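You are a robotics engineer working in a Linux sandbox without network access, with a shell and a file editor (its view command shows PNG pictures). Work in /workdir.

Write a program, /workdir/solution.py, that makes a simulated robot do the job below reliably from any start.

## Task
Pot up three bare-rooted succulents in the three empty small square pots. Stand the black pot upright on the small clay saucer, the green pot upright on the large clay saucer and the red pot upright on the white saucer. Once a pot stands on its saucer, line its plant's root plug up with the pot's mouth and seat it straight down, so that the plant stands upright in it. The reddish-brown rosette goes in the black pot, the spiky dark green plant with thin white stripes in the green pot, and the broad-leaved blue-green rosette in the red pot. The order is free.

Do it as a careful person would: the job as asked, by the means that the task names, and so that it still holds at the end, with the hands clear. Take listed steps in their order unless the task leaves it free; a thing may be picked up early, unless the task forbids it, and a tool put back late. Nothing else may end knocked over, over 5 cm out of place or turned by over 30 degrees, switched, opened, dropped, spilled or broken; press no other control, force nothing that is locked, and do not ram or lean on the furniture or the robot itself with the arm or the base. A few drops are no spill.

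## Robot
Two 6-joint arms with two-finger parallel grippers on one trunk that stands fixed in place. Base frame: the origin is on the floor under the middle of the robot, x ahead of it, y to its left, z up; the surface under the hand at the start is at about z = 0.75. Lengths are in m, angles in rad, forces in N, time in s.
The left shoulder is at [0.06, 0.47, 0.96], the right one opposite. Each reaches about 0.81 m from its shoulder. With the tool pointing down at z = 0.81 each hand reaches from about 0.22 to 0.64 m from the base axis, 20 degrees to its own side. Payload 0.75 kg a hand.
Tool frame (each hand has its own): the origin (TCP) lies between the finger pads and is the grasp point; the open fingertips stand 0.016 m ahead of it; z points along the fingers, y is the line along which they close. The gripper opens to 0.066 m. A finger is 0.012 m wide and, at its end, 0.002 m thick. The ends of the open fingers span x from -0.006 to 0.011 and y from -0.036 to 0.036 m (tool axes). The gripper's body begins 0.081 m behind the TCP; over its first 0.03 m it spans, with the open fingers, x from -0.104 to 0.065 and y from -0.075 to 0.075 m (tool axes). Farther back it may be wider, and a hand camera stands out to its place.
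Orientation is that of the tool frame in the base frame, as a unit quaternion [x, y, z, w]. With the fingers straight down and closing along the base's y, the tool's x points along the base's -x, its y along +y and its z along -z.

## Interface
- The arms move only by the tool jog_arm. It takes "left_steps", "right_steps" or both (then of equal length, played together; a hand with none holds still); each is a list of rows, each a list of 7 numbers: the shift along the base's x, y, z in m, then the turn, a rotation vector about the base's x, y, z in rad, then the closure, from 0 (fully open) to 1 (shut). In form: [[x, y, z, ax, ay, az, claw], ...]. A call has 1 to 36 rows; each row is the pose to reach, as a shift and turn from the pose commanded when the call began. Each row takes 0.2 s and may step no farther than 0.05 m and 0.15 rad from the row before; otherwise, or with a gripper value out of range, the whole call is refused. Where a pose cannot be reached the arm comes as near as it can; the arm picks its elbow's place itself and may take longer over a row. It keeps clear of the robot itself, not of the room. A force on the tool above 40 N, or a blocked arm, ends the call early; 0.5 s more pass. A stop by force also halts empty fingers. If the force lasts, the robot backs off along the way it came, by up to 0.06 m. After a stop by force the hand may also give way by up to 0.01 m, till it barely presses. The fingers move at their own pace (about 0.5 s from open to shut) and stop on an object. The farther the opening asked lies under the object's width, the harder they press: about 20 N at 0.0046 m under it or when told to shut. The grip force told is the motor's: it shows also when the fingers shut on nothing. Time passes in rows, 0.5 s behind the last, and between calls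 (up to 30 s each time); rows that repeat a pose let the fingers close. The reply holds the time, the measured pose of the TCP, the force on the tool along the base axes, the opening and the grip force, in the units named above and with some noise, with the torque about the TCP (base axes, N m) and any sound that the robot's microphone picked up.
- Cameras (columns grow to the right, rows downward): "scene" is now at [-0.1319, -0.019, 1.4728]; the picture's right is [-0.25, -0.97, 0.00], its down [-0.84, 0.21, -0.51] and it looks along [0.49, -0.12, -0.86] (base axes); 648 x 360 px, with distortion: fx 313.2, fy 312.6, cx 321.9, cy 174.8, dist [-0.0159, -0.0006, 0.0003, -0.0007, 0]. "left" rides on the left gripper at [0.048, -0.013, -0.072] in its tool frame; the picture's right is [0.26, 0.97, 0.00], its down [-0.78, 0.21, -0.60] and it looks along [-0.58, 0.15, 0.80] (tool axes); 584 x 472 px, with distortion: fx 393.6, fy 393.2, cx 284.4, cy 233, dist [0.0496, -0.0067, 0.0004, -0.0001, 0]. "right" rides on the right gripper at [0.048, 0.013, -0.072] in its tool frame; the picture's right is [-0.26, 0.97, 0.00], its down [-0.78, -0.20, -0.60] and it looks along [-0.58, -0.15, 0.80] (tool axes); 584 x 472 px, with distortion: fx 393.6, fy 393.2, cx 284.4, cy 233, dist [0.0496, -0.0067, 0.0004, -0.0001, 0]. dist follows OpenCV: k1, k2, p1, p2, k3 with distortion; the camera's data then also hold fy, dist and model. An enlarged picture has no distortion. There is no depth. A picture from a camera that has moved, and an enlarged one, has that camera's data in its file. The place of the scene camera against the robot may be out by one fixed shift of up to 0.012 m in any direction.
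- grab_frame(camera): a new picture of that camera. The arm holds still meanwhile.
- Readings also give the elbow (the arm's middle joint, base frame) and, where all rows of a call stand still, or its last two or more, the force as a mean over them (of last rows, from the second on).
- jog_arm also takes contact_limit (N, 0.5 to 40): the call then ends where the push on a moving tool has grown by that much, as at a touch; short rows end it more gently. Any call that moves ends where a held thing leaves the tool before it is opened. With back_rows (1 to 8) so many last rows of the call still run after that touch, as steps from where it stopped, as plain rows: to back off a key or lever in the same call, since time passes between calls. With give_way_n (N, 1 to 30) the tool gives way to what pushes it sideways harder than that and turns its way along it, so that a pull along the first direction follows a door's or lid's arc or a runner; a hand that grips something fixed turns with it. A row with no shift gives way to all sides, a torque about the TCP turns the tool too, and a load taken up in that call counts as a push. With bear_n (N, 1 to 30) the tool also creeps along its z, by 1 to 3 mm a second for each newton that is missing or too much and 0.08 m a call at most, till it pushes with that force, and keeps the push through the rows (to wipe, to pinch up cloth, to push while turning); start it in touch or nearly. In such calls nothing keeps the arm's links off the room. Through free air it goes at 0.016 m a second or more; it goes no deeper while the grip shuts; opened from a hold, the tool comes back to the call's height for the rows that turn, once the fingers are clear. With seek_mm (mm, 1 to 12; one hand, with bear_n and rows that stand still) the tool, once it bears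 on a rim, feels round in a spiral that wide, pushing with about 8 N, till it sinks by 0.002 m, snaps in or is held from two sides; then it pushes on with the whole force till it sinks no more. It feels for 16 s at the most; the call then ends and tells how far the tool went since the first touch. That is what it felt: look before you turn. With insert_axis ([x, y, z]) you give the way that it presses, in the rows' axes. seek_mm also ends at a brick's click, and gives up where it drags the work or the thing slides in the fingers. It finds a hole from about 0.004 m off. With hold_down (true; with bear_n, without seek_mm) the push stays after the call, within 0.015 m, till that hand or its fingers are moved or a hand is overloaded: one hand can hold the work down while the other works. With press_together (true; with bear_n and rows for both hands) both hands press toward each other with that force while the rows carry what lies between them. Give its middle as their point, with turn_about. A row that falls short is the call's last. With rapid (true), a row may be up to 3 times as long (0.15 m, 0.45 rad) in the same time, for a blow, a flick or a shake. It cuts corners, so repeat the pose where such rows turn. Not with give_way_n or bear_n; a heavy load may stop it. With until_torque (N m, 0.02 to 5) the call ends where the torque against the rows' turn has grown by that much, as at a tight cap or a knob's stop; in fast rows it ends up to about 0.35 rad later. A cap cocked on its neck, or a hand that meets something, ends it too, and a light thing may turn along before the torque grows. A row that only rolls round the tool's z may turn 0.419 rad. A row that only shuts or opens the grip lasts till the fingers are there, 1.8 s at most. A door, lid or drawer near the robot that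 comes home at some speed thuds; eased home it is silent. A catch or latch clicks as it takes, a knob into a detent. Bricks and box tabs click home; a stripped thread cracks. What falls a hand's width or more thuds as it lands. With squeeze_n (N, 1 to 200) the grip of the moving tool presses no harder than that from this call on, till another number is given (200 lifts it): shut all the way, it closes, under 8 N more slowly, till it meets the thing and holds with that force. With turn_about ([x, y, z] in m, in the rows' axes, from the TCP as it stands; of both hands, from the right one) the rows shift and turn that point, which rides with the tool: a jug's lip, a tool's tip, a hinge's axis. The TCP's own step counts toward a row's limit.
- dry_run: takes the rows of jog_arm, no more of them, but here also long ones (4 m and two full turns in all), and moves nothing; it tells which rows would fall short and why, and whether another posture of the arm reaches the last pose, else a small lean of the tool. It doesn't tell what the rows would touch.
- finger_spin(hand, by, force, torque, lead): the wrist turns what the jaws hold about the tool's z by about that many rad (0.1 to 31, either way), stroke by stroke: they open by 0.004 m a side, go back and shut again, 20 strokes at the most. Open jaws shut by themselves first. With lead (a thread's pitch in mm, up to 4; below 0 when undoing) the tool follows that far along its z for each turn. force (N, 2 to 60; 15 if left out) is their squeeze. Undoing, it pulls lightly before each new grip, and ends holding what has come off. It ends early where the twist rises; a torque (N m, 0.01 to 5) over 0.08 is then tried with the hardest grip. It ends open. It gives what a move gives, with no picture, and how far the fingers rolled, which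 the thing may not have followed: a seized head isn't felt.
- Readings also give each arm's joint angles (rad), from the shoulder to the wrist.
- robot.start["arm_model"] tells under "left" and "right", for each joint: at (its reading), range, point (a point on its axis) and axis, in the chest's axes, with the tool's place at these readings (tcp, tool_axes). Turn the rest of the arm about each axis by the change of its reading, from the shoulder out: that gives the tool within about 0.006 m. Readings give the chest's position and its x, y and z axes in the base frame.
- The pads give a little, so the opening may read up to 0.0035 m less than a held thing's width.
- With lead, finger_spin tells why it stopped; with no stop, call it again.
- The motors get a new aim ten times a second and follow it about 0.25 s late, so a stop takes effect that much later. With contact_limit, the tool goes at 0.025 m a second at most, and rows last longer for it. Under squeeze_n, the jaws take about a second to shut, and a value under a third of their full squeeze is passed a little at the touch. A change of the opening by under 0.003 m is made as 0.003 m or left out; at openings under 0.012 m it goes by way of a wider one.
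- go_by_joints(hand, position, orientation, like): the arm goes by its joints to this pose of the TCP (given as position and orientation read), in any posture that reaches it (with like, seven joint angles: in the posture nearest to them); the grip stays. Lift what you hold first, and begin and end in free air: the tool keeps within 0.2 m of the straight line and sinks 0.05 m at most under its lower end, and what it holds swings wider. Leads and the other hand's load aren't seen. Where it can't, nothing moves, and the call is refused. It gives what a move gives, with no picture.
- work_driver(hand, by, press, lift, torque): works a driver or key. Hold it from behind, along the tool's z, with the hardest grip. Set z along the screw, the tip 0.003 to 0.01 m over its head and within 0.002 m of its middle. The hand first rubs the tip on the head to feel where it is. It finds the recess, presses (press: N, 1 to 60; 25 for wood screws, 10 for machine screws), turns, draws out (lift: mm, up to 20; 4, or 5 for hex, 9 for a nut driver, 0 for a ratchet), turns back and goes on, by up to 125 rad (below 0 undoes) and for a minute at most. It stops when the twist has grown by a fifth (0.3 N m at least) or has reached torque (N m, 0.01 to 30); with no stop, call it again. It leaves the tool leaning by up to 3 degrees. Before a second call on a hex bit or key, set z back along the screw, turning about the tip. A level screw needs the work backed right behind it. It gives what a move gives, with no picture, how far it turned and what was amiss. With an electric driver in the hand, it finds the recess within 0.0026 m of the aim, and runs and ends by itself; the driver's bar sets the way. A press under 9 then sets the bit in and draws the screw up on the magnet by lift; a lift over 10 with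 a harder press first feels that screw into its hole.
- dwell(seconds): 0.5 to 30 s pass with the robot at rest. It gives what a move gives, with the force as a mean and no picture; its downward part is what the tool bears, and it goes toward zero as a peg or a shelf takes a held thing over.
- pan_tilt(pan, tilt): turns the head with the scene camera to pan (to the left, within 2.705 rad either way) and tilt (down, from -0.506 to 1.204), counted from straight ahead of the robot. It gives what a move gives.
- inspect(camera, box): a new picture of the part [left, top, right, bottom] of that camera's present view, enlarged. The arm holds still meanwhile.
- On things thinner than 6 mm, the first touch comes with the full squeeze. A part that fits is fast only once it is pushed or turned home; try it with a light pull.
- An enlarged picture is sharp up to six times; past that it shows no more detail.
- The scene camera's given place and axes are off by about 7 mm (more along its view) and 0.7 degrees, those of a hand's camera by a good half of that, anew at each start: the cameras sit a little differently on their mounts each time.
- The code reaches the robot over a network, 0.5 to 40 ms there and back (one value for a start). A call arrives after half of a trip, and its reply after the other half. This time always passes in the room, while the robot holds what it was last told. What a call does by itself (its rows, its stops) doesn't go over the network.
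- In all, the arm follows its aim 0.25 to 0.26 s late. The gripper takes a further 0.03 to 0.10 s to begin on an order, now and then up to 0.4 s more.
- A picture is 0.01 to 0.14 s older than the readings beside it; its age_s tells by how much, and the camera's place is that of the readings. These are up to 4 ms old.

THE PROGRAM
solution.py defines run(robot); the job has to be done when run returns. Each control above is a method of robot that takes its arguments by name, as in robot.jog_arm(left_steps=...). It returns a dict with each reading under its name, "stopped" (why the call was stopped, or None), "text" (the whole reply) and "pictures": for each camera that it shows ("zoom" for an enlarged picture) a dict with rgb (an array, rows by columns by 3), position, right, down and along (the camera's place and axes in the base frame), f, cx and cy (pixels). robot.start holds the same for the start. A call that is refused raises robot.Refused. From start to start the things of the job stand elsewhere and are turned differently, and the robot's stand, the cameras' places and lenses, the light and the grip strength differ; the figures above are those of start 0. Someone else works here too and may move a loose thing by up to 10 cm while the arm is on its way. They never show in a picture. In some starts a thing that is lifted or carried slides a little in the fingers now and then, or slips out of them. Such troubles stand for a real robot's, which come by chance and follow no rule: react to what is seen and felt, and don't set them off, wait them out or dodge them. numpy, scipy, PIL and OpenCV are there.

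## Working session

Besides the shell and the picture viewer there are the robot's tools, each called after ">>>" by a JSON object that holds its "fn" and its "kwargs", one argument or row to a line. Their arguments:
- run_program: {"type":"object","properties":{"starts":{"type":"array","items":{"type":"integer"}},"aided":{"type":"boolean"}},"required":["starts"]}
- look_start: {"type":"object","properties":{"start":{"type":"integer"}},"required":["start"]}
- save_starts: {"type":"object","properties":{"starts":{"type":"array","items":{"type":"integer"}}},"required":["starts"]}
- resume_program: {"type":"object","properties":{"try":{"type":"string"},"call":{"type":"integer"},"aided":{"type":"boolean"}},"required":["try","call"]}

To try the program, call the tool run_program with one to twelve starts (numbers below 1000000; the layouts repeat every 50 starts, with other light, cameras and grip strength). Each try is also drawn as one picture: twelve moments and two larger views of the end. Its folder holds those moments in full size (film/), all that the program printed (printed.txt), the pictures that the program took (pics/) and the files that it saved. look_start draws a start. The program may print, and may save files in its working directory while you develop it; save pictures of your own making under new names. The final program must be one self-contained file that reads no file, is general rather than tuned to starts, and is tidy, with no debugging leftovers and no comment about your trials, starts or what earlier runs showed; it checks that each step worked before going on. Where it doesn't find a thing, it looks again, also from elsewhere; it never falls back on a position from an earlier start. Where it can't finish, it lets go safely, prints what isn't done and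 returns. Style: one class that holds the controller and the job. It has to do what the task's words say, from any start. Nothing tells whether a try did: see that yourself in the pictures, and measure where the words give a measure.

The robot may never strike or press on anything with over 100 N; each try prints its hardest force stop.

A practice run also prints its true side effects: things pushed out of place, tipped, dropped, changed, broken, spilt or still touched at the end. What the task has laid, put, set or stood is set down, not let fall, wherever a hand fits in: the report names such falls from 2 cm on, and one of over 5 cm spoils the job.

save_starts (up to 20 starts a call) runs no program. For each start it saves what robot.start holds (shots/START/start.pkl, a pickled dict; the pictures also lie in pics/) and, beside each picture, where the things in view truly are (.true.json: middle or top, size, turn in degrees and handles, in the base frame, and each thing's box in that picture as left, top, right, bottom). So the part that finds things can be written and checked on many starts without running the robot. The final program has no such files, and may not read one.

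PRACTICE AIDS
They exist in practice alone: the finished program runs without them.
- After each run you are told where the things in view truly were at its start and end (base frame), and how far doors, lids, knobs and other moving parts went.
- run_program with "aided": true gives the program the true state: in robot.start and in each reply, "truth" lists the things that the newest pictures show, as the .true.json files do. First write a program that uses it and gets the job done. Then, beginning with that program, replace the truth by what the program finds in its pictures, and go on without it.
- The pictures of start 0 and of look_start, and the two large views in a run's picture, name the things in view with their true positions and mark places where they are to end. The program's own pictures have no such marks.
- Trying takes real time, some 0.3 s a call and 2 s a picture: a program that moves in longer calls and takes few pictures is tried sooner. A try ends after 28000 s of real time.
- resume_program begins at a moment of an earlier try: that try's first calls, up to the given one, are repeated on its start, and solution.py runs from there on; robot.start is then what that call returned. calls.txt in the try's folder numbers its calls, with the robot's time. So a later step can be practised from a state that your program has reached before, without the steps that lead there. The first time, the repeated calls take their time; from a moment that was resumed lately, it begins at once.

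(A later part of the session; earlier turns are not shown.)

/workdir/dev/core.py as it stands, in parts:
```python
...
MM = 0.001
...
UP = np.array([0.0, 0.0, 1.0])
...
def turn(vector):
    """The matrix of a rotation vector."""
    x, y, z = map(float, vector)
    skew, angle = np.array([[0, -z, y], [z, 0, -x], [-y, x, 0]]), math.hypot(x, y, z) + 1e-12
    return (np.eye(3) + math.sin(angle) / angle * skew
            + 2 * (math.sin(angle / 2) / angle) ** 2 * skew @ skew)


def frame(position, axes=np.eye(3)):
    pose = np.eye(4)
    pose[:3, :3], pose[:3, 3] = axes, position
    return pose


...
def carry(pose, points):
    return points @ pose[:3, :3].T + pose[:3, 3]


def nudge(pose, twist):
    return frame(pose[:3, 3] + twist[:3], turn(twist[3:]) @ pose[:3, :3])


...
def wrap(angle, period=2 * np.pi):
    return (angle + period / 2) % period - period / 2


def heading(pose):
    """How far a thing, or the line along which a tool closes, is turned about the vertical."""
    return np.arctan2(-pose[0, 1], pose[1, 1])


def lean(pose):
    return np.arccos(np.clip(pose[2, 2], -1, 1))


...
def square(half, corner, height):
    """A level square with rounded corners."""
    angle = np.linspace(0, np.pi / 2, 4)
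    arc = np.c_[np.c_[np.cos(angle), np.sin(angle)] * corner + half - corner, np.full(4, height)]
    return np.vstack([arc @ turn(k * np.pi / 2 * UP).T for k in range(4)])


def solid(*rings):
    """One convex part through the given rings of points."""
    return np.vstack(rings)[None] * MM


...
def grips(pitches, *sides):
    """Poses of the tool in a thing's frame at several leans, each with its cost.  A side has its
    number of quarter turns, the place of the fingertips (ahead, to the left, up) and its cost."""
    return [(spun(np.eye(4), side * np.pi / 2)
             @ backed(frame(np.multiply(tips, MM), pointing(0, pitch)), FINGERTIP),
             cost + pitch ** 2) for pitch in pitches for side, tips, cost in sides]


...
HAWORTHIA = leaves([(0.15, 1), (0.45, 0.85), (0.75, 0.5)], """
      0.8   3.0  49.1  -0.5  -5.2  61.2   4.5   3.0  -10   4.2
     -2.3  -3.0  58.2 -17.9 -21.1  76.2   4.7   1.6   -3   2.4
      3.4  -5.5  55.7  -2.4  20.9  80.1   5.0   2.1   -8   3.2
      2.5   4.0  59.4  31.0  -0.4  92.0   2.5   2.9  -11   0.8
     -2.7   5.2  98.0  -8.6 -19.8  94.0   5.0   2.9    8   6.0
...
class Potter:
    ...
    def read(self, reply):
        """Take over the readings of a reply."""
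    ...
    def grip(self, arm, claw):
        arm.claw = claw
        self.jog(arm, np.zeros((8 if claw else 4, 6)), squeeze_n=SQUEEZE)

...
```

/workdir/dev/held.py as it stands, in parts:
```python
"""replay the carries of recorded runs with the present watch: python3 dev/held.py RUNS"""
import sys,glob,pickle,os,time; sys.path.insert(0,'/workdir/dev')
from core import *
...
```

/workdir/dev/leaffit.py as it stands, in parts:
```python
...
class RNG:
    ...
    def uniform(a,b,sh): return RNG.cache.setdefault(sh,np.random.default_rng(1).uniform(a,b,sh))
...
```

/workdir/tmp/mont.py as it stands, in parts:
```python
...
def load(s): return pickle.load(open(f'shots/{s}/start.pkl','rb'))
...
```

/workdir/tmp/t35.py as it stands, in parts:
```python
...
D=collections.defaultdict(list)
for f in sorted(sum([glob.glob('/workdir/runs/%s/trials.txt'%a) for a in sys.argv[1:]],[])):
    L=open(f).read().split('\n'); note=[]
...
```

```bash
cd /workdir && cat > tmp/t36.py <<'EOF'
import sys,glob,collections,numpy as np
for f in sorted(glob.glob('/workdir/runs/036*/trials.txt')):
    L=[eval(l) for l in open(f).read().split('\n') if l.startswith('{')]
    print(f.split('/')[-2][-3:],end=': ')
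    for i,d in enumerate(L):
        if d['k']!=int(sys.argv[1]): continue
        c='%d/%g/%d'%(d['c'][0],d['c'][1],d['c'][4])
        if 'err' in d: print('[%s E:%s @%d]'%(c,'left' if 'left the' in d['err'] else 'force' if 'force' in d['err'] else d['err'][-25:],d['call']),end=' ')
        elif d['w']<15 or d['s2']>12 or d['lift']>9 or d['off'][0]>9 or d['up'][0]>5: print('[%s w%d/%d dn%d t%d/%d s%d o%d/%d u%d @%d]'%(c,d['w'],d['w2'],d['down'][0],d['lift'],d['wig'],d['s2'],d['off'][0],d['off'][2],d['up'][0],d['call']),end=' ')
        else: print('.',end='')
    print()
EOF
for k in 7 8 6; do python3 tmp/t36.py $k; echo; done
```

```text
100: [270/0.45/57 w10/10 dn0 t6/5 s5 o4/0 u0 @17] ...[35/0.45/57 E:eft hand): the held thing @65] .[280/0.6/57 E:eft hand): the held thing @94] ........[90/0.75/57 w36/33 dn0 t10/10 s2 o9/0 u0 @231] .[90/0.6/52 w41/41 dn0 t2/16 s32 o8/0 u0 @258] [155/0.45/57 w42/41 dn0 t2/2 s20 o2/0 u0 @270] ........[270/0.45/57 E:eft hand): the held thing @405] 
102: ..[280/0.6/57 w10/10 dn0 t1/2 s5 o2/0 u0 @53] [270/0.45/57 w10/10 dn0 t3/3 s1 o4/0 u0 @65] [270/0.6/52 w0/0 dn0 t6/3 s11 o0/0 u0 @82] ...[35/0.45/57 E:right hand): the held thi @134] .......[310/0.45/80 E:force @255] [310/0.45/80 E:force @263] ..[270/0.6/52 w10/10 dn0 t2/1 s2 o1/0 u0 @314] [270/0.45/57 w11/11 dn0 t3/3 s3 o3/0 u0 @327] ..[145/0.75/57 E:right hand): the held thi @373] ...[305/0.6/57 E:eft hand): the held thing @439] 
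104: .[90/0.75/57 w32/32 dn0 t11/11 s1 o11/0 u0 @33] ...[255/0.75/57 w0/0 dn0 t11/15 s30 o41/86 u0 @91] 
107: [270/0.45/57 w11/11 dn0 t1/1 s4 o3/0 u0 @17] .[155/0.6/70 E:right hand): the held thi @43] .[255/0.75/57 w42/42 dn0 t4/5 s1 o7/0 u8 @75] ....[90/0.75/57 w34/34 dn0 t10/9 s8 o4/0 u0 @159] ....[270/0.6/52 E:(right hand): the held th @236] 
108: ......[90/0.75/57 w36/36 dn0 t1/1 s14 o1/0 u0 @115] .............[280/0.6/57 w0/0 dn0 t0/0 s8 o0/0 u0 @352] [310/0.45/80 w0/0 dn0 t0/0 s10 o0/0 u0 @371] [270/0.45/57 w0/0 dn0 t0/0 s31 o0/0 u0 @389] [270/0.6/52 w0/0 dn0 t0/0 s5 o0/0 u0 @415] ..[255/0.75/57 w0/0 dn0 t0/0 s9 o0/0 u0 @470] [310/0.25/57 w0/0 dn0 t0/0 s9 o0/0 u0 @497] [305/0.6/57 w0/0 dn0 t0/0 s7 o0/0 u0 @524] [230/0.75/70 w0/0 dn0 t0/0 s16 o0/0 u0 @542] 
111: .[270/0.45/57 w10/10 dn0 t2/4 s9 o4/0 u0 @28] .....[155/0.6/70 w37/37 dn0 t14/14 s2 o16/0 u2 @113] ..[90/0.75/57 w32/32 dn0 t11/11 s1 o10/0 u0 @160] ....[35/0.75/57 w23/23 dn0 t14/13 s1 o13/0 u0 @228] ......[255/0.75/57 w42/41 dn0 t1/10 s3 o13/26 u77 @342] 
113: [310/0.25/57 E:eft hand): the held thing @12] ..[270/0.45/57 E:eft hand): the held thing @49] [305/0.6/57 E:eft hand): the held thing @61] ..[155/0.6/70 w40/38 dn0 t5/9 s7 o11/0 u1 @106] ..[255/0.75/57 w31/30 dn0 t1/1 s5 o14/9 u9 @152] [280/0.6/57 w0/0 dn0 t11/81 s74 o0/81 u0 @167] 
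116: [255/0.75/57 E:eft hand): the held thing @12] 
119: .[35/0.75/57 w23/23 dn0 t9/9 s4 o17/0 u0 @32] ......[270/0.45/57 w11/11 dn0 t2/2 s4 o5/0 u0 @140] .[280/0.6/57 E:eft hand): the held thing @161] .....[35/0.45/57 E:right hand): the held thi @248] ......[90/0.75/57 w36/33 dn0 t12/13 s4 o16/0 u0 @351] ..[255/0.75/57 w16/16 dn0 t1/2 s1 o18/9 u9 @394] [270/0.45/57 w11/11 dn0 t1/1 s2 o3/0 u0 @407] [270/0.6/52 E:right hand): the held thi @419] [145/0.75/57 E:eft hand): the held thing @430] 
122: [270/0.45/57 w11/11 dn0 t1/1 s1 o1/0 u0 @17] ..[35/0.45/57 E:eft hand): the held thing @59] ....[255/0.75/57 w40/40 dn0 t1/1 s5 o8/7 u6 @136] ...[90/0.75/57 w35/33 dn0 t3/15 s2 o17/0 u3 @196] .[155/0.6/70 w39/39 dn0 t11/11 s1 o6/6 u9 @226] ..[270/0.45/57 w11/11 dn0 t3/4 s1 o4/0 u0 @267] [280/0.6/57 w0/0 dn0 t13/8 s22 o64/82 u0 @285] 
125: [310/0.45/80 E:right hand): the held thi @10] ....[270/0.45/57 w10/10 dn0 t3/3 s2 o4/0 u0 @82] ...[305/0.6/57 E:right hand): the held thi @139] 
127: ......[270/0.45/57 w10/10 dn0 t4/4 s4 o5/0 u0 @106] .[155/0.6/70 w38/38 dn0 t11/11 s3 o13/0 u1 @140] ..[35/0.75/57 w23/22 dn0 t11/12 s4 o13/0 u0 @184] ..[270/0.6/52 w10/10 dn0 t0/1 s4 o1/0 u0 @232] [280/0.6/57 E:force @246] 

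100: ...............[200/0.25/56 E:force @628] ..............
102: .....[20/0.25/56 E:force @516] [20/0.05/56 E:force @523] [195/0.45/56 w58/40 dn10 t25/24 s13 o9/16 u109 @540] 
104: ..............................
107: ..............................
108: .[180/0.05/56 w0/0 dn0 t0/0 s30 o0/0 u0 @575] .....[130/0.25/56 w0/0 dn0 t0/0 s7 o0/0 u0 @671] ..[20/0.25/56 w0/0 dn0 t0/0 s4 o0/0 u0 @716] [10/0.25/56 w0/0 dn0 t0/0 s4 o0/0 u0 @734] [315/0.25/56 w55/55 dn3 t0/1 s2 o14/0 u0 @749] [200/0.25/56 E:force @754] [130/0.45/56 w46/46 dn0 t0/3 s21 o530/91 u207 @773] 
111: ......................[10/0.25/56 w47/48 dn0 t10/11 s3 o9/0 u0 @662] .[325/0.05/56 w47/47 dn0 t0/24 s10 o20/0 u0 @688] .....
113: ..............................
116: ....[130/0.45/56 w47/48 dn0 t24/23 s1 o22/0 u0 @80] .........................
119: .....[200/0.05/56 E:force @510] ........................
122: ........................[130/0.25/56 w47/47 dn0 t19/19 s1 o20/0 u0 @636] ....[200/0.25/56 E:force @698] 
125: ..............................
127: 

100: .[50/0.05/56 E:force @862] [90/0.05/56 E:force @870] [90/0.25/56 w44/44 dn13 t22/19 s2 o8/14 u33 @887] 
102: [50/0.25/56 E:force @546] .[90/0.05/56 E:force @571] ....[90/0.25/56 E:force @635] [50/0.05/56 E:force @643] [270/0.05/56 E:force @651] .[270/0.25/56 E:force @675] [0/0.25/56 w41/41 dn0 t1/1 s2 o12/0 u1 @691] [225/0.05/56 w44/41 dn3 t12/11 s4 o12/0 u0 @708] [225/0.25/56 E:force @714] ..[50/0.25/56 E:right hand): the held thi @750] [225/0.05/56 E:force @758] [225/0.25/56 E:force @766] 
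104: [225/0.05/56 E:force @535] .[50/0.25/56 E:force @557] .[180/0.25/56 w40/40 dn0 t10/10 s1 o7/2 u4 @584] .[90/0.25/56 w54/54 dn7 t16/16 s1 o3/13 u57 @617] 
107: [130/0.05/56 E:right hand): the held thi @693] 
108: [50/0.25/56 E:force @780] [310/0.25/56 w0/0 dn201 t80/80 s243 o0/80 u0 @803] 
111: .[50/0.25/56 E:force @778] .[225/0.05/56 E:force @801] .[270/0.05/56 E:force @824] 
113: .[90/0.25/56 w58/55 dn6 t16/16 s1 o10/10 u241 @610] 
116: [90/0.05/56 E:right hand): the held thi @424] 
119: [180/0.05/56 w19/19 dn34 t1/2 s1 o24/4 u4 @866] 
122: [50/0.05/56 E:force @709] [90/0.05/56 w47/47 dn18 t18/16 s3 o6/9 u8 @726] .[90/0.25/56 E:force @746] [270/0.05/56 E:force @754] .[50/0.25/56 E:force @777] ..[310/0.05/56 E:right hand): the held thi @817] 
125: [225/0.25/56 E:force @571] [90/0.05/56 w60/59 dn6 t17/17 s1 o4/13 u13 @589] ..[50/0.05/56 E:force @630] [50/0.25/56 E:force @637] ...[270/0.25/56 E:right hand): the held thi @693] 
127: [90/0.05/56 E:force @258] [270/0.05/56 E:force @266] .[225/0.05/56 E:right hand): the held thi @296] 
```

```bash
cd /workdir && cat > tmp/t37.py <<'EOF'
import sys,glob,collections,numpy as np
D=collections.defaultdict(list)
for f in sorted(glob.glob('/workdir/runs/036*/trials.txt')):
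    for l in open(f).read().split('\n'):
        if l.startswith('{'):
            d=eval(l)
            if d['k']==7: D[d['c']].append('E' if 'err' in d else '%.1f'%d['w'])
for c in sorted(D): print(c,' '.join(D[c]))
EOF
python3 tmp/t37.py; sed -n 1,60p dev/hooks.py; sed -n 60,68p runs/036_start100/calls.txt | cut -c1-250
```

```text
(35, 0.45, -3, -6.2, 57) E 23.0 E 21.7 50.0 22.7 E 21.6 E 22.6
(35, 0.6, -6, -6, 70) 29.4 27.7 24.6 26.7 25.2 26.2 26.4 26.9 26.6 26.8 26.6
(35, 0.6, 0, -6, 57) 24.3 24.0 23.8 23.5 25.2 23.0 24.0 24.0 24.6 23.8
(35, 0.75, 3, -5.9, 57) 26.9 26.6 26.5 27.3 27.7 23.2 23.5 23.0
(90, 0.6, -5, 0, 52) 41.6 41.6 41.7 41.6 34.2 41.8 41.6 32.4 34.3 41.8 41.7 41.6
(90, 0.75, 0, 0, 57) 36.2 36.8 41.7 32.6 34.2 36.7 32.7 34.3 34.4 34.6 36.0 35.8 34.8
(145, 0.75, 6, 6.2, 57) 41.9 41.3 E 28.1 40.0 42.5 27.0 40.6 40.8 E 27.4 41.7
(155, 0.25, -3, 7.9, 57) 42.9 42.2 41.3 39.8 41.2 42.9 51.5 45.7 41.3 42.1 42.5 43.4 42.2 42.1 42.6 42.4
(155, 0.45, 6, 7, 57) 44.2 42.2 44.5 39.6 47.3 45.4 47.2 41.3 43.1 44.4 41.8 42.4 41.6
(155, 0.6, 6, 6.8, 70) 43.2 40.6 40.2 E 40.0 48.2 37.5 53.2 40.3 51.4 42.7 39.4 43.7 38.4
(230, 0.75, 3, 4.4, 70) 38.1 39.0 40.2 39.0 38.3 42.1 0.0 37.8 38.4 37.2 39.3 38.9 38.4
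(255, 0.75, 6, 5.9, 57) 33.9 41.7 0.0 42.0 41.0 0.0 42.1 31.3 E 42.0 16.1 40.9
(270, 0.45, -3, 1.2, 57) 10.9 E 10.5 11.7 11.3 52.9 0.0 10.8 E 11.5 11.5 11.2 11.2 10.6 10.8
(270, 0.6, -3, 1.2, 52) 41.9 0.0 10.9 E 41.8 0.0 41.8 41.8 E 41.7 41.7 10.6
(280, 0.6, 3, -2.5, 57) E 10.9 48.0 29.9 0.0 30.0 0.0 E 41.7 0.0 42.8 E
(305, 0.6, 9, -5.1, 57) 45.1 46.4 E 48.2 0.0 44.6 E 45.8 46.6 E 30.4
(310, 0.25, -3, -5.5, 57) 48.3 47.4 47.6 32.8 48.2 0.0 48.1 E 47.8 32.1 49.8 31.9
(310, 0.45, -3, -6.6, 80) 42.6 42.9 E E 37.4 36.7 0.0 38.1 37.2 37.2 35.2 E 36.5


import pickle
TRUE = {'small clay saucer': 'plant saucer', 'large clay saucer': 'clay saucer', 'white saucer': 'white saucer', 'black pot': 'red houseleek nursery pot',
        'green pot': 'zebra haworthia nursery pot', 'red pot': 'blue echeveria nursery pot', 'reddish rosette': 'red houseleek', 'spiky plant': 'zebra haworthia', 'blue-green rosette': 'blue echeveria'}
OFF = {'red houseleek': (-.0015, .0015), 'zebra haworthia': (-.002, .0006), 'blue echeveria': (-.0024, .0043)}
def true_pose(t):
    R = turn(np.radians(t['yaw'])*UP)
    return frame(np.r_[t['centre'][:2], t['foot_top_z'][0]] + R @ [*OFF.get(t['name'], (0, 0)), 0], R)
class Tap:
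    """records every call and reply"""
    def __init__(s, robot):
        s.robot, s.start, s.Refused, s.calls, s.truth = robot, robot.start, robot.Refused, [], {}
        s.note(robot.start)
    def note(s, r):
        for t in r.get('truth', []):
            if 'centre' in t and t['name'] in TRUE.values(): s.truth[t['name']] = dict(t, call=len(s.calls))
    def __getattr__(s, name):
        def call(**kw):
            r = getattr(s.robot, name)(**kw); s.note(r); q = dict(r)
            if q.get('pictures'): q['pictures'] = {k: dict(p, rgb=cv2.imencode('.png', p['rgb'])[1]) for k, p in q['pictures'].items()}
            s.calls.append((name, kw, q))
            if r.get('stopped'): print('   STOP', len(s.calls), r['stopped'][:90])
            return r
        return call
    def save(s): pickle.dump((dict(s.start), s.calls), open('tap.pkl', 'wb'))
np.set_printoptions(precision=1, suppress=True, linewidth=200)
def mmdeg(t): return np.r_[t[:3]*1e3, np.degrees(t[3:])]


class Spy(Potter):
    """logs the estimate against the truth, and draws what was matched"""
    def __init__(s, robot):
        s.log = open('log.txt', 'w'); s.shots = {}; s.notes = []; Potter.__init__(s, robot)
    def say(s, *a): print(len(s.robot.calls), *a, file=s.log, flush=True)
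    def err(s, t, state=None):
        tr = s.robot.truth.get(TRUE.get(t.name))
        if not tr: return ''
        T = true_pose(tr); P = s.pose(t, state); e = P[:3, 3] - T[:3, 3]
        return '[%.1f %.1f %.1f|%.0f|t%.0f/%d]' % (*(e*1e3), np.degrees(wrap(heading(P)-heading(T), t.period)) if t.period else 0, np.degrees(lean(P)), tr['tilt'])
    def picture(s, camera, box=None):
        v = Potter.picture(s, camera, box); v.call = len(s.robot.calls)
        v.im = np.uint8(255*((np.exp(np.nan_to_num(v.colour[..., ::-1], nan=3))-12).clip(0, 255)/255)**.7).copy(); v.n = 0; return v
    def match(s, v, t, *d):
        r = Potter.match(s, v, t, *d)
        if r.seen:
            s.say('   ', v.camera, v.call, t.name + '?'*len(d), r.seen, '%.2f' % r.fit, s.err(t, r.state))
            T = inverse(s.eye(v, r.state)) @ s.pose(t, r.state); sc = s.surroundings(v, t); pts = outline(sc, t, T)[0]; c = (0, 255, 255) if r.fit >= MIN_FIT else (255, 0, 255)
            for u in project(v, carry(T, pts)): cv2.circle(v.im, tuple(np.int32(u.clip(-999, 9999)*16)), 12, c, -1, cv2.LINE_AA, 4)
            v.n += 1; cv2.putText(v.im, '%d %s %d %.2f' % (v.call, t.name, r.seen, r.fit), (4, 14*v.n), 0, .45, c); cv2.imwrite('v%03d.jpg' % v.call, v.im)
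        return r
    def move(s, arm, goal, step=0.028):
        d = between(s.tool(arm), goal)
        try: Potter.move(s, arm, goal, step)
        finally: s.say('  move', arm.name, mmdeg(d)[:3], 'err', mmdeg(between(goal, s.tool(arm))), 'w %.1f' % (arm.opening*1e3))
    def grip(s, arm, claw):
        Potter.grip(s, arm, claw); s.say('GRIP', claw, '%.1f' % (arm.opening*1e3))
    def tell(s, tag, p):
        s.say(tag, p.thing.name, p.arm.name, 'cost %.2f' % p.cost, 'side %.0f pitch %.2f' % (heading(p.grip)/np.pi*2 % 4, np.pi-lean(p.grip)), 'rel yaw %.0f' % np.degrees(wrap(heading(s.pose(p.thing) @ p.grip)-bearing(p.arm.links, s.pose(p.thing)))), s.robot.truth.get(TRUE[p.thing.name]))
    def back_out(s, p): s.tell('BACKOUT', p); Potter.back_out(s, p)
60 146.7 s jog_arm
61 146.7 s grab_frame
62 149.6 s jog_arm
63 149.6 s grab_frame
64 153.4 s jog_arm
65 155.9 s jog_arm
66 158.0 s jog_arm
67 160.4 s jog_arm
68 163.2 s jog_arm
```

```bash
cd /workdir && cat > tmp/t38.py <<'EOF'
import sys,glob,collections,pickle,numpy as np
sys.path.insert(0,'/workdir/dev')
from core import *
N={6:'red houseleek',7:'zebra haworthia',8:'blue echeveria'}
D=collections.defaultdict(list)
for f in sorted(sum([glob.glob('/workdir/runs/%s/trials.txt'%a) for a in sys.argv[1:]],[])):
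    start,calls=pickle.load(open(f.replace('trials.txt','tap.pkl'),'rb')); last=0
    for l in open(f).read().split('\n'):
        if not l.startswith('{'): continue
        d=eval(l); a,last=last,d['call']
        if 'err' in d or d['w']<15: continue
        g=[i for i in range(a,last) if 'squeeze_n' in calls[i][1] and list(calls[i][1].values())[0][0][6]==1]
        if not g: continue
        i=g[0]; T=lambda i:[t for t in calls[i][2].get('truth',[]) if t['name']==N[d['k']] and 'centre' in t]
        if not(T(i-1) and T(i)): continue
        u,v=T(i-1)[0],T(i)[0]; R=turn(np.radians(u['yaw']+d['c'][0])*UP)
        D[d['k'],d['c']].append(np.r_[R.T@(np.subtract(v['centre'],u['centre']))*1e3, np.degrees(wrap(np.radians(v['yaw']-u['yaw']))), v['tilt']])
np.set_printoptions(precision=1,suppress=True)
for k in sorted(D):
    if len(D[k])>2: print(k,len(D[k]),np.median(D[k],0),np.std(D[k],0))
EOF
python3 tmp/t38.py '036*'; cat tmp/t33.py
```

```text
(6, (0, 0.05, 6, -1.8, 56)) 4 [ 0.  0.  0.  0. 42.] [ 0.  0.  0.  0. 42.]
(6, (0, 0.25, 9, -1.8, 56)) 4 [0. 0. 0. 0. 0.] [ 0.   0.   0.   0.  36.4]
(6, (90, 0.25, 1, -1.4, 56)) 3 [0. 0. 0. 0. 0.] [0. 0. 0. 0. 0.]
(6, (130, 0.05, 6, -0.2, 56)) 3 [0. 0. 0. 0. 0.] [ 0.   0.   0.   0.  39.6]
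(6, (130, 0.25, 3, 0, 56)) 4 [0. 0. 0. 0. 0.] [ 0.   0.   0.   0.  36.4]
(6, (180, 0.05, -3, 2.7, 56)) 4 [0. 0. 0. 0. 0.] [ 0.   0.   0.   0.  36.4]
(6, (180, 0.25, 0, 2.5, 56)) 4 [0. 0. 0. 0. 0.] [ 0.   0.   0.   0.  36.4]
(6, (310, 0.05, -3, 0.2, 56)) 3 [0. 0. 0. 0. 0.] [ 0.   0.   0.   0.  39.6]
(6, (310, 0.25, 3, 0.2, 56)) 3 [0. 0. 0. 0. 0.] [ 0.   0.   0.   0.  39.6]
(7, (35, 0.45, -3, -6.2, 57)) 6 [ 5.4 -1.2  1.   0.   1.5] [2.7 1.5 0.7 1.3 1.1]
(7, (35, 0.6, -6, -6, 70)) 11 [ 5.8 -2.6  1.  -2.   3. ] [2.6 1.6 0.7 2.  1.7]
(7, (35, 0.6, 0, -6, 57)) 10 [ 6.1 -1.6  1.   0.   2. ] [1.7 3.1 1.5 2.3 1.6]
(7, (35, 0.75, 3, -5.9, 57)) 8 [ 7.6 -0.5  3.   2.   5. ] [2.8 2.1 1.  3.  4.5]
(7, (90, 0.6, -5, 0, 52)) 12 [ 0.7 -1.8  1.   0.5  2. ] [0.9 2.3 0.4 1.5 0.6]
(7, (90, 0.75, 0, 0, 57)) 13 [ 4.4 -1.9  2.   3.   5. ] [3.1 2.4 1.2 3.3 3.5]
(7, (145, 0.75, 6, 6.2, 57)) 10 [ 2.   0.2  1.  -5.5  2. ] [3.3 2.2 0.7 6.9 1.6]
(7, (155, 0.25, -3, 7.9, 57)) 16 [ 2.7 -3.7  1.   3.5  2. ] [1.6 1.5 0.4 3.  0.8]
(7, (155, 0.45, 6, 7, 57)) 13 [ 4.1 -3.4  1.   6.   2. ] [1.1 1.7 0.6 3.6 0.9]
(7, (155, 0.6, 6, 6.8, 70)) 13 [ 5.6 -0.   2.   0.   5. ] [3.2 2.5 1.1 3.4 4. ]
(7, (230, 0.75, 3, 4.4, 70)) 12 [0.9 1.7 1.  0.  1. ] [0.9 1.6 0.5 4.2 0.8]
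(7, (255, 0.75, 6, 5.9, 57)) 9 [1.6 1.2 1.  1.  1. ] [ 3.6  3.7  1.  12.7  1.4]
(7, (270, 0.6, -3, 1.2, 52)) 6 [0.5 1.5 0.  0.5 0. ] [0.5 1.7 0.4 1.  0.4]
(7, (280, 0.6, 3, -2.5, 57)) 5 [ 4.7  0.2  1.  -4.   1. ] [ 3.4  3.   0.7 11.4  0.5]
(7, (305, 0.6, 9, -5.1, 57)) 7 [1.1 1.3 1.  1.  1. ] [3.5 1.6 0.5 3.6 0.5]
(7, (310, 0.25, -3, -5.5, 57)) 10 [1.4 1.6 0.  1.5 0. ] [1.8 1.9 0.5 5.1 1.2]
(7, (310, 0.45, -3, -6.6, 80)) 9 [4.9 2.3 1.  8.  1. ] [2.  1.  0.6 4.6 0.7]
(8, (0, 0.05, 0, -4, 56)) 19 [0. 0. 0. 0. 0.] [0. 0. 0. 0. 0.]
(8, (10, 0.25, 6, -2.1, 56)) 19 [0. 0. 0. 0. 0.] [0. 0. 0. 0. 0.]
(8, (20, 0.05, 0, -2.6, 56)) 19 [0. 0. 0. 0. 0.] [0. 0. 0. 0. 0.]
(8, (20, 0.25, 3, -2.6, 56)) 18 [0. 0. 0. 0. 0.] [0. 0. 0. 0. 0.]
(8, (130, 0.05, 0, -4.2, 56)) 20 [0. 0. 0. 0. 0.] [0. 0. 0. 0. 0.]
(8, (130, 0.25, 3, -4.2, 56)) 18 [0. 0. 0. 0. 0.] [0. 0. 0. 0. 0.]
(8, (130, 0.45, 9, -4.2, 56)) 19 [0. 0. 0. 0. 0.] [0. 0. 0. 0. 0.]
(8, (140, 0.05, 6, -3.1, 56)) 19 [0. 0. 0. 0. 0.] [0. 0. 0. 0. 0.]
(8, (180, 0.05, 0, 4, 56)) 18 [0. 0. 0. 0. 0.] [0. 0. 0. 0. 0.]
(8, (195, 0.45, 9, 3.2, 56)) 20 [0. 0. 0. 0. 0.] [0. 0. 0. 0. 0.]
(8, (200, 0.05, 0, 4.1, 56)) 19 [0. 0. 0. 0. 0.] [0. 0. 0. 0. 0.]
(8, (200, 0.25, 6, 4.3, 56)) 17 [0. 0. 0. 0. 0.] [0. 0. 0. 0. 0.]
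(8, (310, 0.05, 0, 4.2, 56)) 19 [0. 0. 0. 0. 0.] [0. 0. 0. 0. 0.]
(8, (315, 0.25, 3, 2.5, 56)) 20 [0. 0. 0. 0. 0.] [0. 0. 0. 0. 0.]
(8, (325, 0.05, -6, 2.7, 56)) 19 [0. 0. 0. 0. 0.] [0. 0. 0. 0. 0.]
import sys; sys.path.insert(0,'dev')
from core import *
def dense(P,step=.0008):
    out=[]
    for part in P:
        h=ConvexHull(part)
        for a,b,c in part[h.simplices]:
            n=int(max(np.linalg.norm(a-b),np.linalg.norm(a-c))/step)+2
            u,v=np.meshgrid(np.linspace(0,1,n),np.linspace(0,1,n)); k=u+v<=1
            out.append(a+u[k,None]*(b-a)+v[k,None]*(c-a))
    o=np.vstack(out); return o[np.unique(np.round(o/step).astype(int),axis=0,return_index=True)[1]]
def contacts(Q,margin=0):
    m=(Q[:,2]<=.016)&(Q[:,2]>-.055)&(np.abs(Q[:,0])<=.0055+margin+(.016-Q[:,2])*14/71)
    Q=Q[m] if m.any() else np.array([[0,.1,0],[0,-.1,0]]); return Q[Q[:,1].argmax()],Q[Q[:,1].argmin()],Q
if __name__=='__main__':
  for name,P,pitches,z in (('HOU',HOUSELEEK,(.05,),56),('ECH',ECHEVERIA,(.05,),56),('HAW',HAWORTHIA,(.45,.75),57)):
    L=dense(P)
    for pitch in pitches:
        for yaw in range(0,180 if pitch<.1 else 360,10 if pitch<.1 else 15):
            G=grips([pitch],(yaw/90,(0,0,z),0))[0][0]; Q=carry(inverse(G),L); a,b,R=contacts(Q); A,B,_=contacts(Q,.002)
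            ext=lambda p,s:(lambda N:'x%3.0f..%3.0f z%3.0f..%3.0f'%(N[:,0].min()*1e3,N[:,0].max()*1e3,(.016-N[:,2].max())*1e3,(.016-N[:,2].min())*1e3))(R[s*R[:,1]>s*p[1]-.0018])
            print(name,pitch,'%3d'%yaw,'w %.0f (%.0f) c %4.1f'%((a[1]-b[1])*1e3,(A[1]-B[1])*1e3,(A[1]+B[1])*500),'| +',ext(a,1),'| -',ext(b,-1))
```

```bash
cd /workdir && sed -i "s/N={6:'red houseleek',7:'zebra haworthia',8:'blue echeveria'}/N={8:'red houseleek',7:'zebra haworthia',6:'blue echeveria'}/" tmp/t38.py && python3 tmp/t38.py '036*' | grep -v '^(7'; python3 tmp/t33.py | grep -v HAW; cat tmp/t34.py
```

```text
(6, (0, 0.05, 6, -1.8, 56)) 4 [ -2.   -0.9   0.5 -10.    1.5] [1.3 1.6 0.5 1.7 1.2]
(6, (0, 0.25, 9, -1.8, 56)) 4 [-1.9 -1.1  0.  -7.   1. ] [0.9 1.6 0.  1.  0.4]
(6, (90, 0.25, 1, -1.4, 56)) 3 [ 5.3  3.1  1.  -5.  18. ] [4.  1.7 0.9 3.3 2.5]
(6, (130, 0.05, 6, -0.2, 56)) 3 [-0.   2.9  0.   1.   0. ] [0.6 1.8 0.  0.5 0.5]
(6, (130, 0.25, 3, 0, 56)) 4 [-0.   3.5  0.  -0.5  0.5] [1.2 1.  0.  1.2 0.5]
(6, (180, 0.05, -3, 2.7, 56)) 4 [ 1.3 -1.8  0.5 -4.   3. ] [2.8 4.2 0.8 3.6 2.5]
(6, (180, 0.25, 0, 2.5, 56)) 4 [ 0.3 -3.6  1.5 -6.   3.5] [1.4 2.6 0.8 4.2 3.5]
(6, (310, 0.05, -3, 0.2, 56)) 3 [-0.3 -3.6  0.   1.   0. ] [0.2 0.3 0.  0.  0. ]
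(6, (310, 0.25, 3, 0.2, 56)) 3 [ 0.4 -4.5  0.   2.   0. ] [0.5 0.3 0.  1.9 0. ]
(8, (0, 0.05, 0, -4, 56)) 19 [ 0.  -0.7  0.   0.   0. ] [0.4 0.9 0.  0.9 0.3]
(8, (10, 0.25, 6, -2.1, 56)) 19 [-0.5  0.9  0.   2.   0. ] [0.6 1.4 0.2 1.6 0.5]
(8, (20, 0.05, 0, -2.6, 56)) 19 [ 0. -2.  0.  0.  0.] [0.4 1.3 0.5 0.6 0.5]
(8, (20, 0.25, 3, -2.6, 56)) 18 [ 0.2 -1.   0.   0.   0. ] [0.6 0.9 0.4 0.4 0.3]
(8, (130, 0.05, 0, -4.2, 56)) 20 [-0.1 -3.1  0.  -3.   0. ] [0.5 1.1 0.2 1.3 0.4]
(8, (130, 0.25, 3, -4.2, 56)) 18 [-0.1 -2.2  0.  -2.   0. ] [0.7 1.1 0.3 1.  0.5]
(8, (130, 0.45, 9, -4.2, 56)) 19 [-0.4 -3.5  0.  -2.   0. ] [0.5 1.2 0.5 0.9 0.4]
(8, (140, 0.05, 6, -3.1, 56)) 19 [-0.3 -1.4  0.  -1.   0. ] [0.9 1.1 0.5 1.5 0.4]
(8, (180, 0.05, 0, 4, 56)) 18 [0.1 1.6 0.  1.5 0. ] [0.5 0.9 0.4 1.3 0.2]
(8, (195, 0.45, 9, 3.2, 56)) 20 [0.2 3.1 0.  1.  0. ] [0.6 1.7 0.5 0.7 7.3]
(8, (200, 0.05, 0, 4.1, 56)) 19 [-0.1  3.1  0.   0.   0. ] [0.5 1.9 0.3 0.6 0.6]
(8, (200, 0.25, 6, 4.3, 56)) 17 [0.4 2.8 0.  0.  0. ] [0.5 1.6 0.2 0.9 0.6]
(8, (310, 0.05, 0, 4.2, 56)) 19 [ 0.2  3.5  0.  -3.   0. ] [0.9 1.3 0.3 1.1 0.5]
(8, (315, 0.25, 3, 2.5, 56)) 20 [ 0.4  2.1  0.  -0.5  0. ] [0.5 1.6 0.4 1.6 0.4]
(8, (325, 0.05, -6, 2.7, 56)) 19 [1.  0.9 0.  2.  0. ] [0.8 1.6 0.4 1.8 0.2]
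HOU 0.05   0 w 55 (57) c -2.2 | + x -1..  8 z  9.. 17 | - x  5..  7 z 11.. 13
HOU 0.05  10 w 57 (57) c -0.2 | + x  4..  7 z 12.. 15 | - x -6.. -2 z 10.. 12
HOU 0.05  20 w 58 (58) c  0.0 | + x  0..  2 z 13.. 14 | - x -1..  2 z 10.. 12
HOU 0.05  30 w 58 (58) c  0.2 | + x -5.. -3 z 12.. 14 | - x  3..  6 z 10.. 12
HOU 0.05  40 w 53 (55) c  0.6 | + x -8.. -5 z 10.. 13 | - x -7..  8 z  9.. 17
HOU 0.05  50 w 51 (53) c -1.7 | + x -8..  4 z  9.. 18 | - x -7..  1 z  4.. 17
HOU 0.05  60 w 55 (55) c -3.2 | + x -4..  1 z 14.. 18 | - x -6.. -4 z  7..  8
HOU 0.05  70 w 55 (55) c -3.6 | + x -8..  9 z 13.. 21 | - x -1..  1 z  7..  8
HOU 0.05  80 w 54 (54) c -3.6 | + x -9..  6 z 14.. 21 | - x  4..  6 z  7..  8
HOU 0.05  90 w 50 (53) c -1.4 | + x -1..  8 z 11.. 21 | - x -6..  7 z  5.. 13
HOU 0.05 100 w 53 (53) c -0.0 | + x  4..  7 z 13.. 15 | - x -2..  1 z 10.. 13
HOU 0.05 110 w 53 (53) c  0.5 | + x -1..  2 z 13.. 15 | - x  2..  5 z 11.. 13
HOU 0.05 120 w 52 (52) c  1.1 | + x -5.. -1 z 12.. 15 | - x -6..  8 z 10.. 19
HOU 0.05 130 w 51 (52) c  0.3 | + x -8.. -4 z 11.. 15 | - x -7..  1 z  8.. 19
HOU 0.05 140 w 53 (54) c -0.8 | + x  3..  8 z  8.. 17 | - x -7.. -4 z 10.. 12
HOU 0.05 150 w 58 (58) c  0.8 | + x  5..  8 z 10.. 13 | - x -2..  0 z 10.. 12
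HOU 0.05 160 w 59 (59) c  1.5 | + x  2..  4 z 11.. 13 | - x  2..  5 z 10.. 12
HOU 0.05 170 w 57 (58) c  2.2 | + x -3.. -1 z 11.. 13 | - x  4..  7 z  8.. 12
ECH 0.05   0 w 56 (57) c -3.9 | + x-11.. -1 z 24.. 34 | - x  3..  8 z  7.. 11
ECH 0.05  10 w 53 (53) c -2.7 | + x-11.. -3 z 24.. 34 | - x  2..  8 z  5.. 11
ECH 0.05  20 w 50 (51) c -2.6 | + x-12.. 11 z 25.. 34 | - x-11..  7 z  7.. 30
ECH 0.05  30 w 62 (65) c -6.6 | + x  7.. 11 z 26.. 30 | - x -9.. -7 z 12.. 17
ECH 0.05  40 w 68 (68) c -6.8 | + x  3.. 11 z 23.. 30 | - x -8.. -4 z 13.. 19
ECH 0.05  50 w 70 (70) c -6.2 | + x -0.. 11 z 23.. 31 | - x -3..  3 z  7.. 19
ECH 0.05  60 w 72 (72) c -4.8 | + x  1.. 10 z 24.. 30 | - x -1..  9 z  6.. 20
ECH 0.05  70 w 71 (71) c -3.2 | + x -1..  5 z 26.. 30 | - x  2..  7 z  6.. 10
ECH 0.05  80 w 69 (69) c -2.0 | + x -6..  2 z 25.. 30 | - x-13..  7 z  7.. 40
ECH 0.05  90 w 69 (69) c -2.8 | + x-10..  1 z 22.. 30 | - x -9..  3 z  8.. 42
ECH 0.05 100 w 67 (67) c -3.7 | + x-11.. -1 z 21.. 29 | - x -3..  7 z 10.. 42
ECH 0.05 110 w 66 (66) c -3.5 | + x-10.. -5 z 22.. 27 | - x  0.. 10 z 24.. 42
ECH 0.05 120 w 61 (63) c -3.2 | + x-10.. -8 z 21.. 24 | - x  6.. 13 z 19.. 43
ECH 0.05 130 w 55 (56) c -4.2 | + x -9.. 10 z 19.. 28 | - x -6.. 10 z 19.. 28
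ECH 0.05 140 w 60 (62) c -0.1 | + x  6..  7 z 11.. 11 | - x -1..  7 z 19.. 28
ECH 0.05 150 w 63 (63) c  1.3 | + x  3..  8 z  9.. 11 | - x  3.. 10 z 20.. 29
ECH 0.05 160 w 62 (62) c  2.6 | + x -2..  4 z  8.. 11 | - x  7.. 11 z 22.. 29
ECH 0.05 170 w 59 (59) c  4.0 | + x -6.. -1 z  8.. 10 | - x -4..  5 z 25.. 32
import sys; sys.path.insert(0,'dev'); sys.path.insert(0,'tmp')
from t33 import *
from multiprocessing import Pool
A=np.arange(0,2*np.pi,np.pi/8); D=np.c_[np.cos(A),np.sin(A)]
def one(Q,G,com):
    a,b,R=contacts(Q); P=R[R[:,1]>a[1]-.002][:,[0,2]]@D.T; M=R[R[:,1]<b[1]+.002][:,[0,2]]@D.T
    sep=(P.min(0)-M.max(0)).max()           # >0: patches do not overlap
    U=np.vstack([P,M]); size=(U.max(0)-U.min(0)).max()
    pts=np.vstack([R[R[:,1]>a[1]-.002],R[R[:,1]<b[1]+.002]]); up=G[2,:3]; h=np.cross(up,[0,1,0])
    off=(pts-com)@h; off=max(off.min(),-off.max(),0)
    return sep*1e3,size*1e3,off*1e3,(a[1]-b[1])*1e3
def job(arg):
    name,pitch,z=arg; P={'HOU':HOUSELEEK,'HAW':HAWORTHIA,'ECH':ECHEVERIA}[name]; L=dense(P,.0011); L=L[np.hypot(L[:,0],L[:,1])>.008]; out=[]
    com=np.r_[P.reshape(-1,3).mean(0)[:2]*.3,.035]
    for yaw in range(0,360,5):
        for x in range(-9,10,3):
            r=[]
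            for dx,dy,dz in ((0,0,0),(2,3,2),(-2,3,-2),(2,-3,-2),(-2,-3,2)):
                G=grips([pitch],((yaw+dy)/90,(x+dx,0,z+dz),0))[0][0]; Q=carry(inverse(G),L)
                if not r: a,b,_=contacts(Q,.002); w=(a[1]-b[1])*1e3; c=(a[1]+b[1])*500
                if w>58: break
                r.append(one(Q,G,carry(inverse(G),com)))
            if w>58: continue
            r=np.array(r); s=np.maximum(r[:,0],-3)-.15*np.minimum(r[:,1],25)+.5*r[:,2]
            out.append((.5*s.max()+.5*s.mean()+.15*max(w-50,0),yaw,x,c,w,*r.mean(0)))
    out.sort(); keep=[]
    for o in out:
        if all(abs((o[1]-k[1]+180)%360-180)>20 for k in keep): keep.append(o)
    return '%s p%.2f z%d: '%arg+' | '.join('%.1f y%d x%d c%.1f W%.0f sep%.0f sz%.0f off%.0f w%.0f'%k for k in keep[:6])
if __name__=='__main__':
    J=[(n,p,56) for n in ('HOU','ECH') for p in (.05,.25,.45)]+[('HAW',p,z) for p in (.25,.45,.6,.75) for z in (57,70,80)]
    for l in Pool(2).map(job,J): print(l)
```

```bash
cd /workdir && cat > tmp/sim.py <<'EOF'
import sys; sys.path.insert(0,'/workdir/dev')
from core import *
import mujoco
def build(P, flare=1.0, shrink=0.0, fr=1.0, plug=49):
    V=lambda p:' '.join('%.5f'%v for v in p.ravel())
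    w=np.array([[5.5,0,16],[5.5,2,16],[5.5+13.5*flare,0,-55],[5.5+14.5*flare,29.8,-55]])*MM; w=np.vstack([w,w*[-1,1,1]])
    parts=[solid(square(19,8,0),square(21.5,8,plug))[0]]+list(P)
    xml='<mujoco><option timestep="0.002" cone="elliptic" impratio="10" integrator="implicitfast"><flag multiccd="enable"/></option><default><geom condim="4" friction="%g 0.004 0.0001" solref="0.006 1" /></default><asset>'%fr
    xml+=''.join('<mesh name="m%d" vertex="%s"/>'%(i,V(p)) for i,p in enumerate(parts))+'<mesh name="a" vertex="%s"/><mesh name="b" vertex="%s"/></asset><worldbody><geom type="plane" size="1 1 .1" contype="1" conaffinity="0" friction="0.7 0.003 0.0001" priority="1"/>'%(V(w),V(w*[1,-1,1]))
    xml+='<body name="p"><freejoint/><inertial pos="0 0 .035" mass=".06" diaginertia="5e-5 5e-5 2.5e-5"/>'+''.join('<geom type="mesh" mesh="m%d" contype="0" conaffinity="1"/>'%i for i in range(len(parts)))+'</body>'
    xml+='<body name="h" gravcomp="1"><joint name="z" type="slide" axis="0 0 1" damping="300"/><inertial pos="0 0 0" mass="3" diaginertia=".01 .01 .01"/><body name="t" gravcomp="1"><inertial pos="0 0 0" mass=".1" diaginertia=".01 .01 .01"/>'
    for n,s in (('a',1),('b',-1)): xml+='<body gravcomp="1"><joint name="%s" type="slide" axis="0 %d 0" armature="1" range="0 .034" damping="5"/><geom type="mesh" mesh="%s" mass=".03" contype="1" conaffinity="0"/></body>'%(n,s,n)
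    xml+='</body></body></worldbody><equality><joint joint1="a" joint2="b" solref="0.004 1"/></equality><actuator><position joint="z" kp="8000"/><velocity joint="a" kv="900" forcerange="-20 20"/><velocity joint="b" kv="900" forcerange="-20 20"/></actuator></mujoco>'
    m=mujoco.MjModel.from_xml_string(xml); return m,mujoco.MjData(m)
def trial(md,G):
    m,d=md; mujoco.mj_resetData(m,d); b=m.body('t').id; m.body_pos[b]=G[:3,3]; m.body_quat[b]=Rotation.from_matrix(G[:3,:3]).as_quat()[[3,0,1,2]]
    d.qpos[8:10]=.033; d.ctrl[1:]=-.04; mujoco.mj_step(m,d,470); w=d.qpos[8]+d.qpos[9]
    pose=lambda:frame(d.qpos[:3].copy(),Rotation.from_quat(d.qpos[3:7][[1,2,3,0]]).as_matrix())
    A=pose()
    for k in range(5): d.ctrl[0]=.004*(k+1); mujoco.mj_step(m,d,30)
    mujoco.mj_step(m,d,80); B=pose(); c=np.array([0,0,.053])
    return w*1e3,(carry(A,c)-c)*1e3,np.degrees(heading(A)),np.degrees(lean(B)),(B[2,3]-.02)*1e3
def pert(rng): return np.r_[rng.uniform(-1.8,1.8,3)*MM,0,0,rng.uniform(-.04,.04)]
if __name__=='__main__':
    import time; np.set_printoptions(precision=1,suppress=True,linewidth=200)
    C=[(35,.45,-3,-6.2,57),(35,.6,-6,-6,70),(35,.6,0,-6,57),(35,.75,3,-5.9,57),(90,.6,-5,0,52),(90,.75,0,0,57),(145,.75,6,6.2,57),(155,.25,-3,7.9,57),(155,.45,6,7,57),(155,.6,6,6.8,70),(230,.75,3,4.4,70),(255,.75,6,5.9,57),(270,.45,-3,1.2,57),(270,.6,-3,1.2,52),(280,.6,3,-2.5,57),(305,.6,9,-5.1,57),(310,.25,-3,-5.5,57),(310,.45,-3,-6.6,80)]
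    md=build(HAWORTHIA,flare=float(sys.argv[1]),fr=float(sys.argv[2])); rng=np.random.default_rng(0); t=time.time()
    for c in C:
        R=[trial(md,nudge(grips([c[1]],(c[0]/90,c[2:],0))[0][0],pert(rng))) for _ in range(7)]
        print(c,'w',np.round([r[0] for r in R]).astype(int),'d',turn(-np.radians(c[0])*UP)@np.median([r[1] for r in R],0),'yaw %.0f'%np.median([r[2] for r in R]),'tilt %.0f'%np.median([r[3] for r in R]))
    print(time.time()-t)
EOF
export OMP_NUM_THREADS=1; python3 tmp/sim.py 1 1 > tmp/s1.txt & python3 tmp/sim.py 0.3 1 > tmp/s2.txt; wait; cat tmp/s1.txt tmp/s2.txt
```

```text
(35, 0.45, -3, -6.2, 57) w [37 37 37 37 37 37 37] d [ 1.7 -2.7  0.6] yaw 0 tilt 1
(35, 0.6, -6, -6, 70) w [37 37 37 37 37 37 37] d [ 2.3 -1.7  0.7] yaw 0 tilt 1
(35, 0.6, 0, -6, 57) w [37 37 37 37 37 37 37] d [ 2.  -1.3  0.7] yaw 1 tilt 1
(35, 0.75, 3, -5.9, 57) w [37 37 37 37 37 37 37] d [ 1.4 -0.   0.5] yaw 3 tilt 1
(90, 0.6, -5, 0, 52) w [45 45 45 45 45 45 45] d [-0.1 -1.1  0.2] yaw 0 tilt 4
(90, 0.75, 0, 0, 57) w [45 45 45 45 45 45 45] d [ 0.1 -0.2  0.2] yaw 0 tilt 1
(145, 0.75, 6, 6.2, 57) w [43 45 46 38 43 43 45] d [2.5 0.9 1.3] yaw -2 tilt 4
(155, 0.25, -3, 7.9, 57) w [48 49 48 48 48 48 48] d [-0.2 -0.6  0.1] yaw -1 tilt 1
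(155, 0.45, 6, 7, 57) w [48 48 48 48 49 48 48] d [ 1.4 -1.4  0.4] yaw 1 tilt 1
(155, 0.6, 6, 6.8, 70) w [49 48 49 48 49 50 48] d [ 1.6 -1.1  0.4] yaw 2 tilt 1
(230, 0.75, 3, 4.4, 70) w [46 46 46 46 46 46 46] d [-0.1 -0.3  0.2] yaw -0 tilt 1
(255, 0.75, 6, 5.9, 57) w [ 7  7  7 30  8 40 16] d [11.2  5.4  2. ] yaw -20 tilt 9
(270, 0.45, -3, 1.2, 57) w [17 17  8 17 17 17 17] d [5.5 2.5 0.9] yaw -9 tilt 7
(270, 0.6, -3, 1.2, 52) w [17 33 14 18 10 30 15] d [1.8 1.7 0.9] yaw -5 tilt 4
(280, 0.6, 3, -2.5, 57) w [ 9  8 13 12 -1 -1  5] d [ 9.8 -3.9  2.8] yaw 7 tilt 14
(305, 0.6, 9, -5.1, 57) w [43 42 41 42 41 43 41] d [ 3.2 -1.   0.5] yaw -0 tilt 3
(310, 0.25, -3, -5.5, 57) w [41 41 41 41 41 41 41] d [ 1.3 -1.   0.3] yaw 3 tilt 0
(310, 0.45, -3, -6.6, 80) w [41 41 41 41 41 41 41] d [ 1.  -2.1  0.7] yaw 1 tilt 1
3.43111252784729
(35, 0.45, -3, -6.2, 57) w [37 37 37 37 37 37 37] d [ 0.1 -2.6  0.3] yaw 1 tilt 1
(35, 0.6, -6, -6, 70) w [37 37 37 37 37 37 37] d [ 1.9 -1.6  0.6] yaw 0 tilt 2
(35, 0.6, 0, -6, 57) w [37 37 37 37 37 37 37] d [ 0.5 -1.4  0.3] yaw 1 tilt 2
(35, 0.75, 3, -5.9, 57) w [36 36 36 36 36 36 35] d [ 0.8 -0.5  0.5] yaw 3 tilt 3
(90, 0.6, -5, 0, 52) w [45 45 45 45 45 45 45] d [-0.1 -1.1  0.2] yaw 0 tilt 4
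(90, 0.75, 0, 0, 57) w [45 45 45 45 45 45 45] d [-0.1 -1.   0.1] yaw -0 tilt 2
(145, 0.75, 6, 6.2, 57) w [31 34 34 31 32 31 36] d [2.4 2.  1.3] yaw -12 tilt 3
(155, 0.25, -3, 7.9, 57) w [48 49 48 48 48 48 48] d [-0.2 -0.5  0.1] yaw -1 tilt 1
(155, 0.45, 6, 7, 57) w [48 48 48 48 48 48 48] d [-0.1 -1.7  0.3] yaw -1 tilt 1
(155, 0.6, 6, 6.8, 70) w [48 48 48 49 48 49 48] d [ 1.  -0.6  0.3] yaw 1 tilt 1
(230, 0.75, 3, 4.4, 70) w [46 46 46 46 46 46 46] d [-0.  -0.3  0.2] yaw -0 tilt 2
(255, 0.75, 6, 5.9, 57) w [18 35 26 36 30 38 36] d [2.3 3.1 1.2] yaw -1 tilt 12
(270, 0.45, -3, 1.2, 57) w [14 11 14 10 10  9 14] d [4.4 0.4 1.8] yaw -3 tilt 9
(270, 0.6, -3, 1.2, 52) w [15 31 10 28  9 28 10] d [ 1.5 -0.   0.6] yaw -5 tilt 3
(280, 0.6, 3, -2.5, 57) w [ 8 19  7  7  8 24  7] d [ 8.1 -4.9  2. ] yaw 6 tilt 13
(305, 0.6, 9, -5.1, 57) w [41 41 40 41 41 41 40] d [ 1.3 -0.7  0.5] yaw 0 tilt 3
(310, 0.25, -3, -5.5, 57) w [41 41 41 40 41 41 41] d [-0.4 -1.1  0.2] yaw 2 tilt 2
(310, 0.45, -3, -6.6, 80) w [38 38 38 38 38 41 38] d [ 2.4 -3.3  1.2] yaw -1 tilt 6
3.0483453273773193
```

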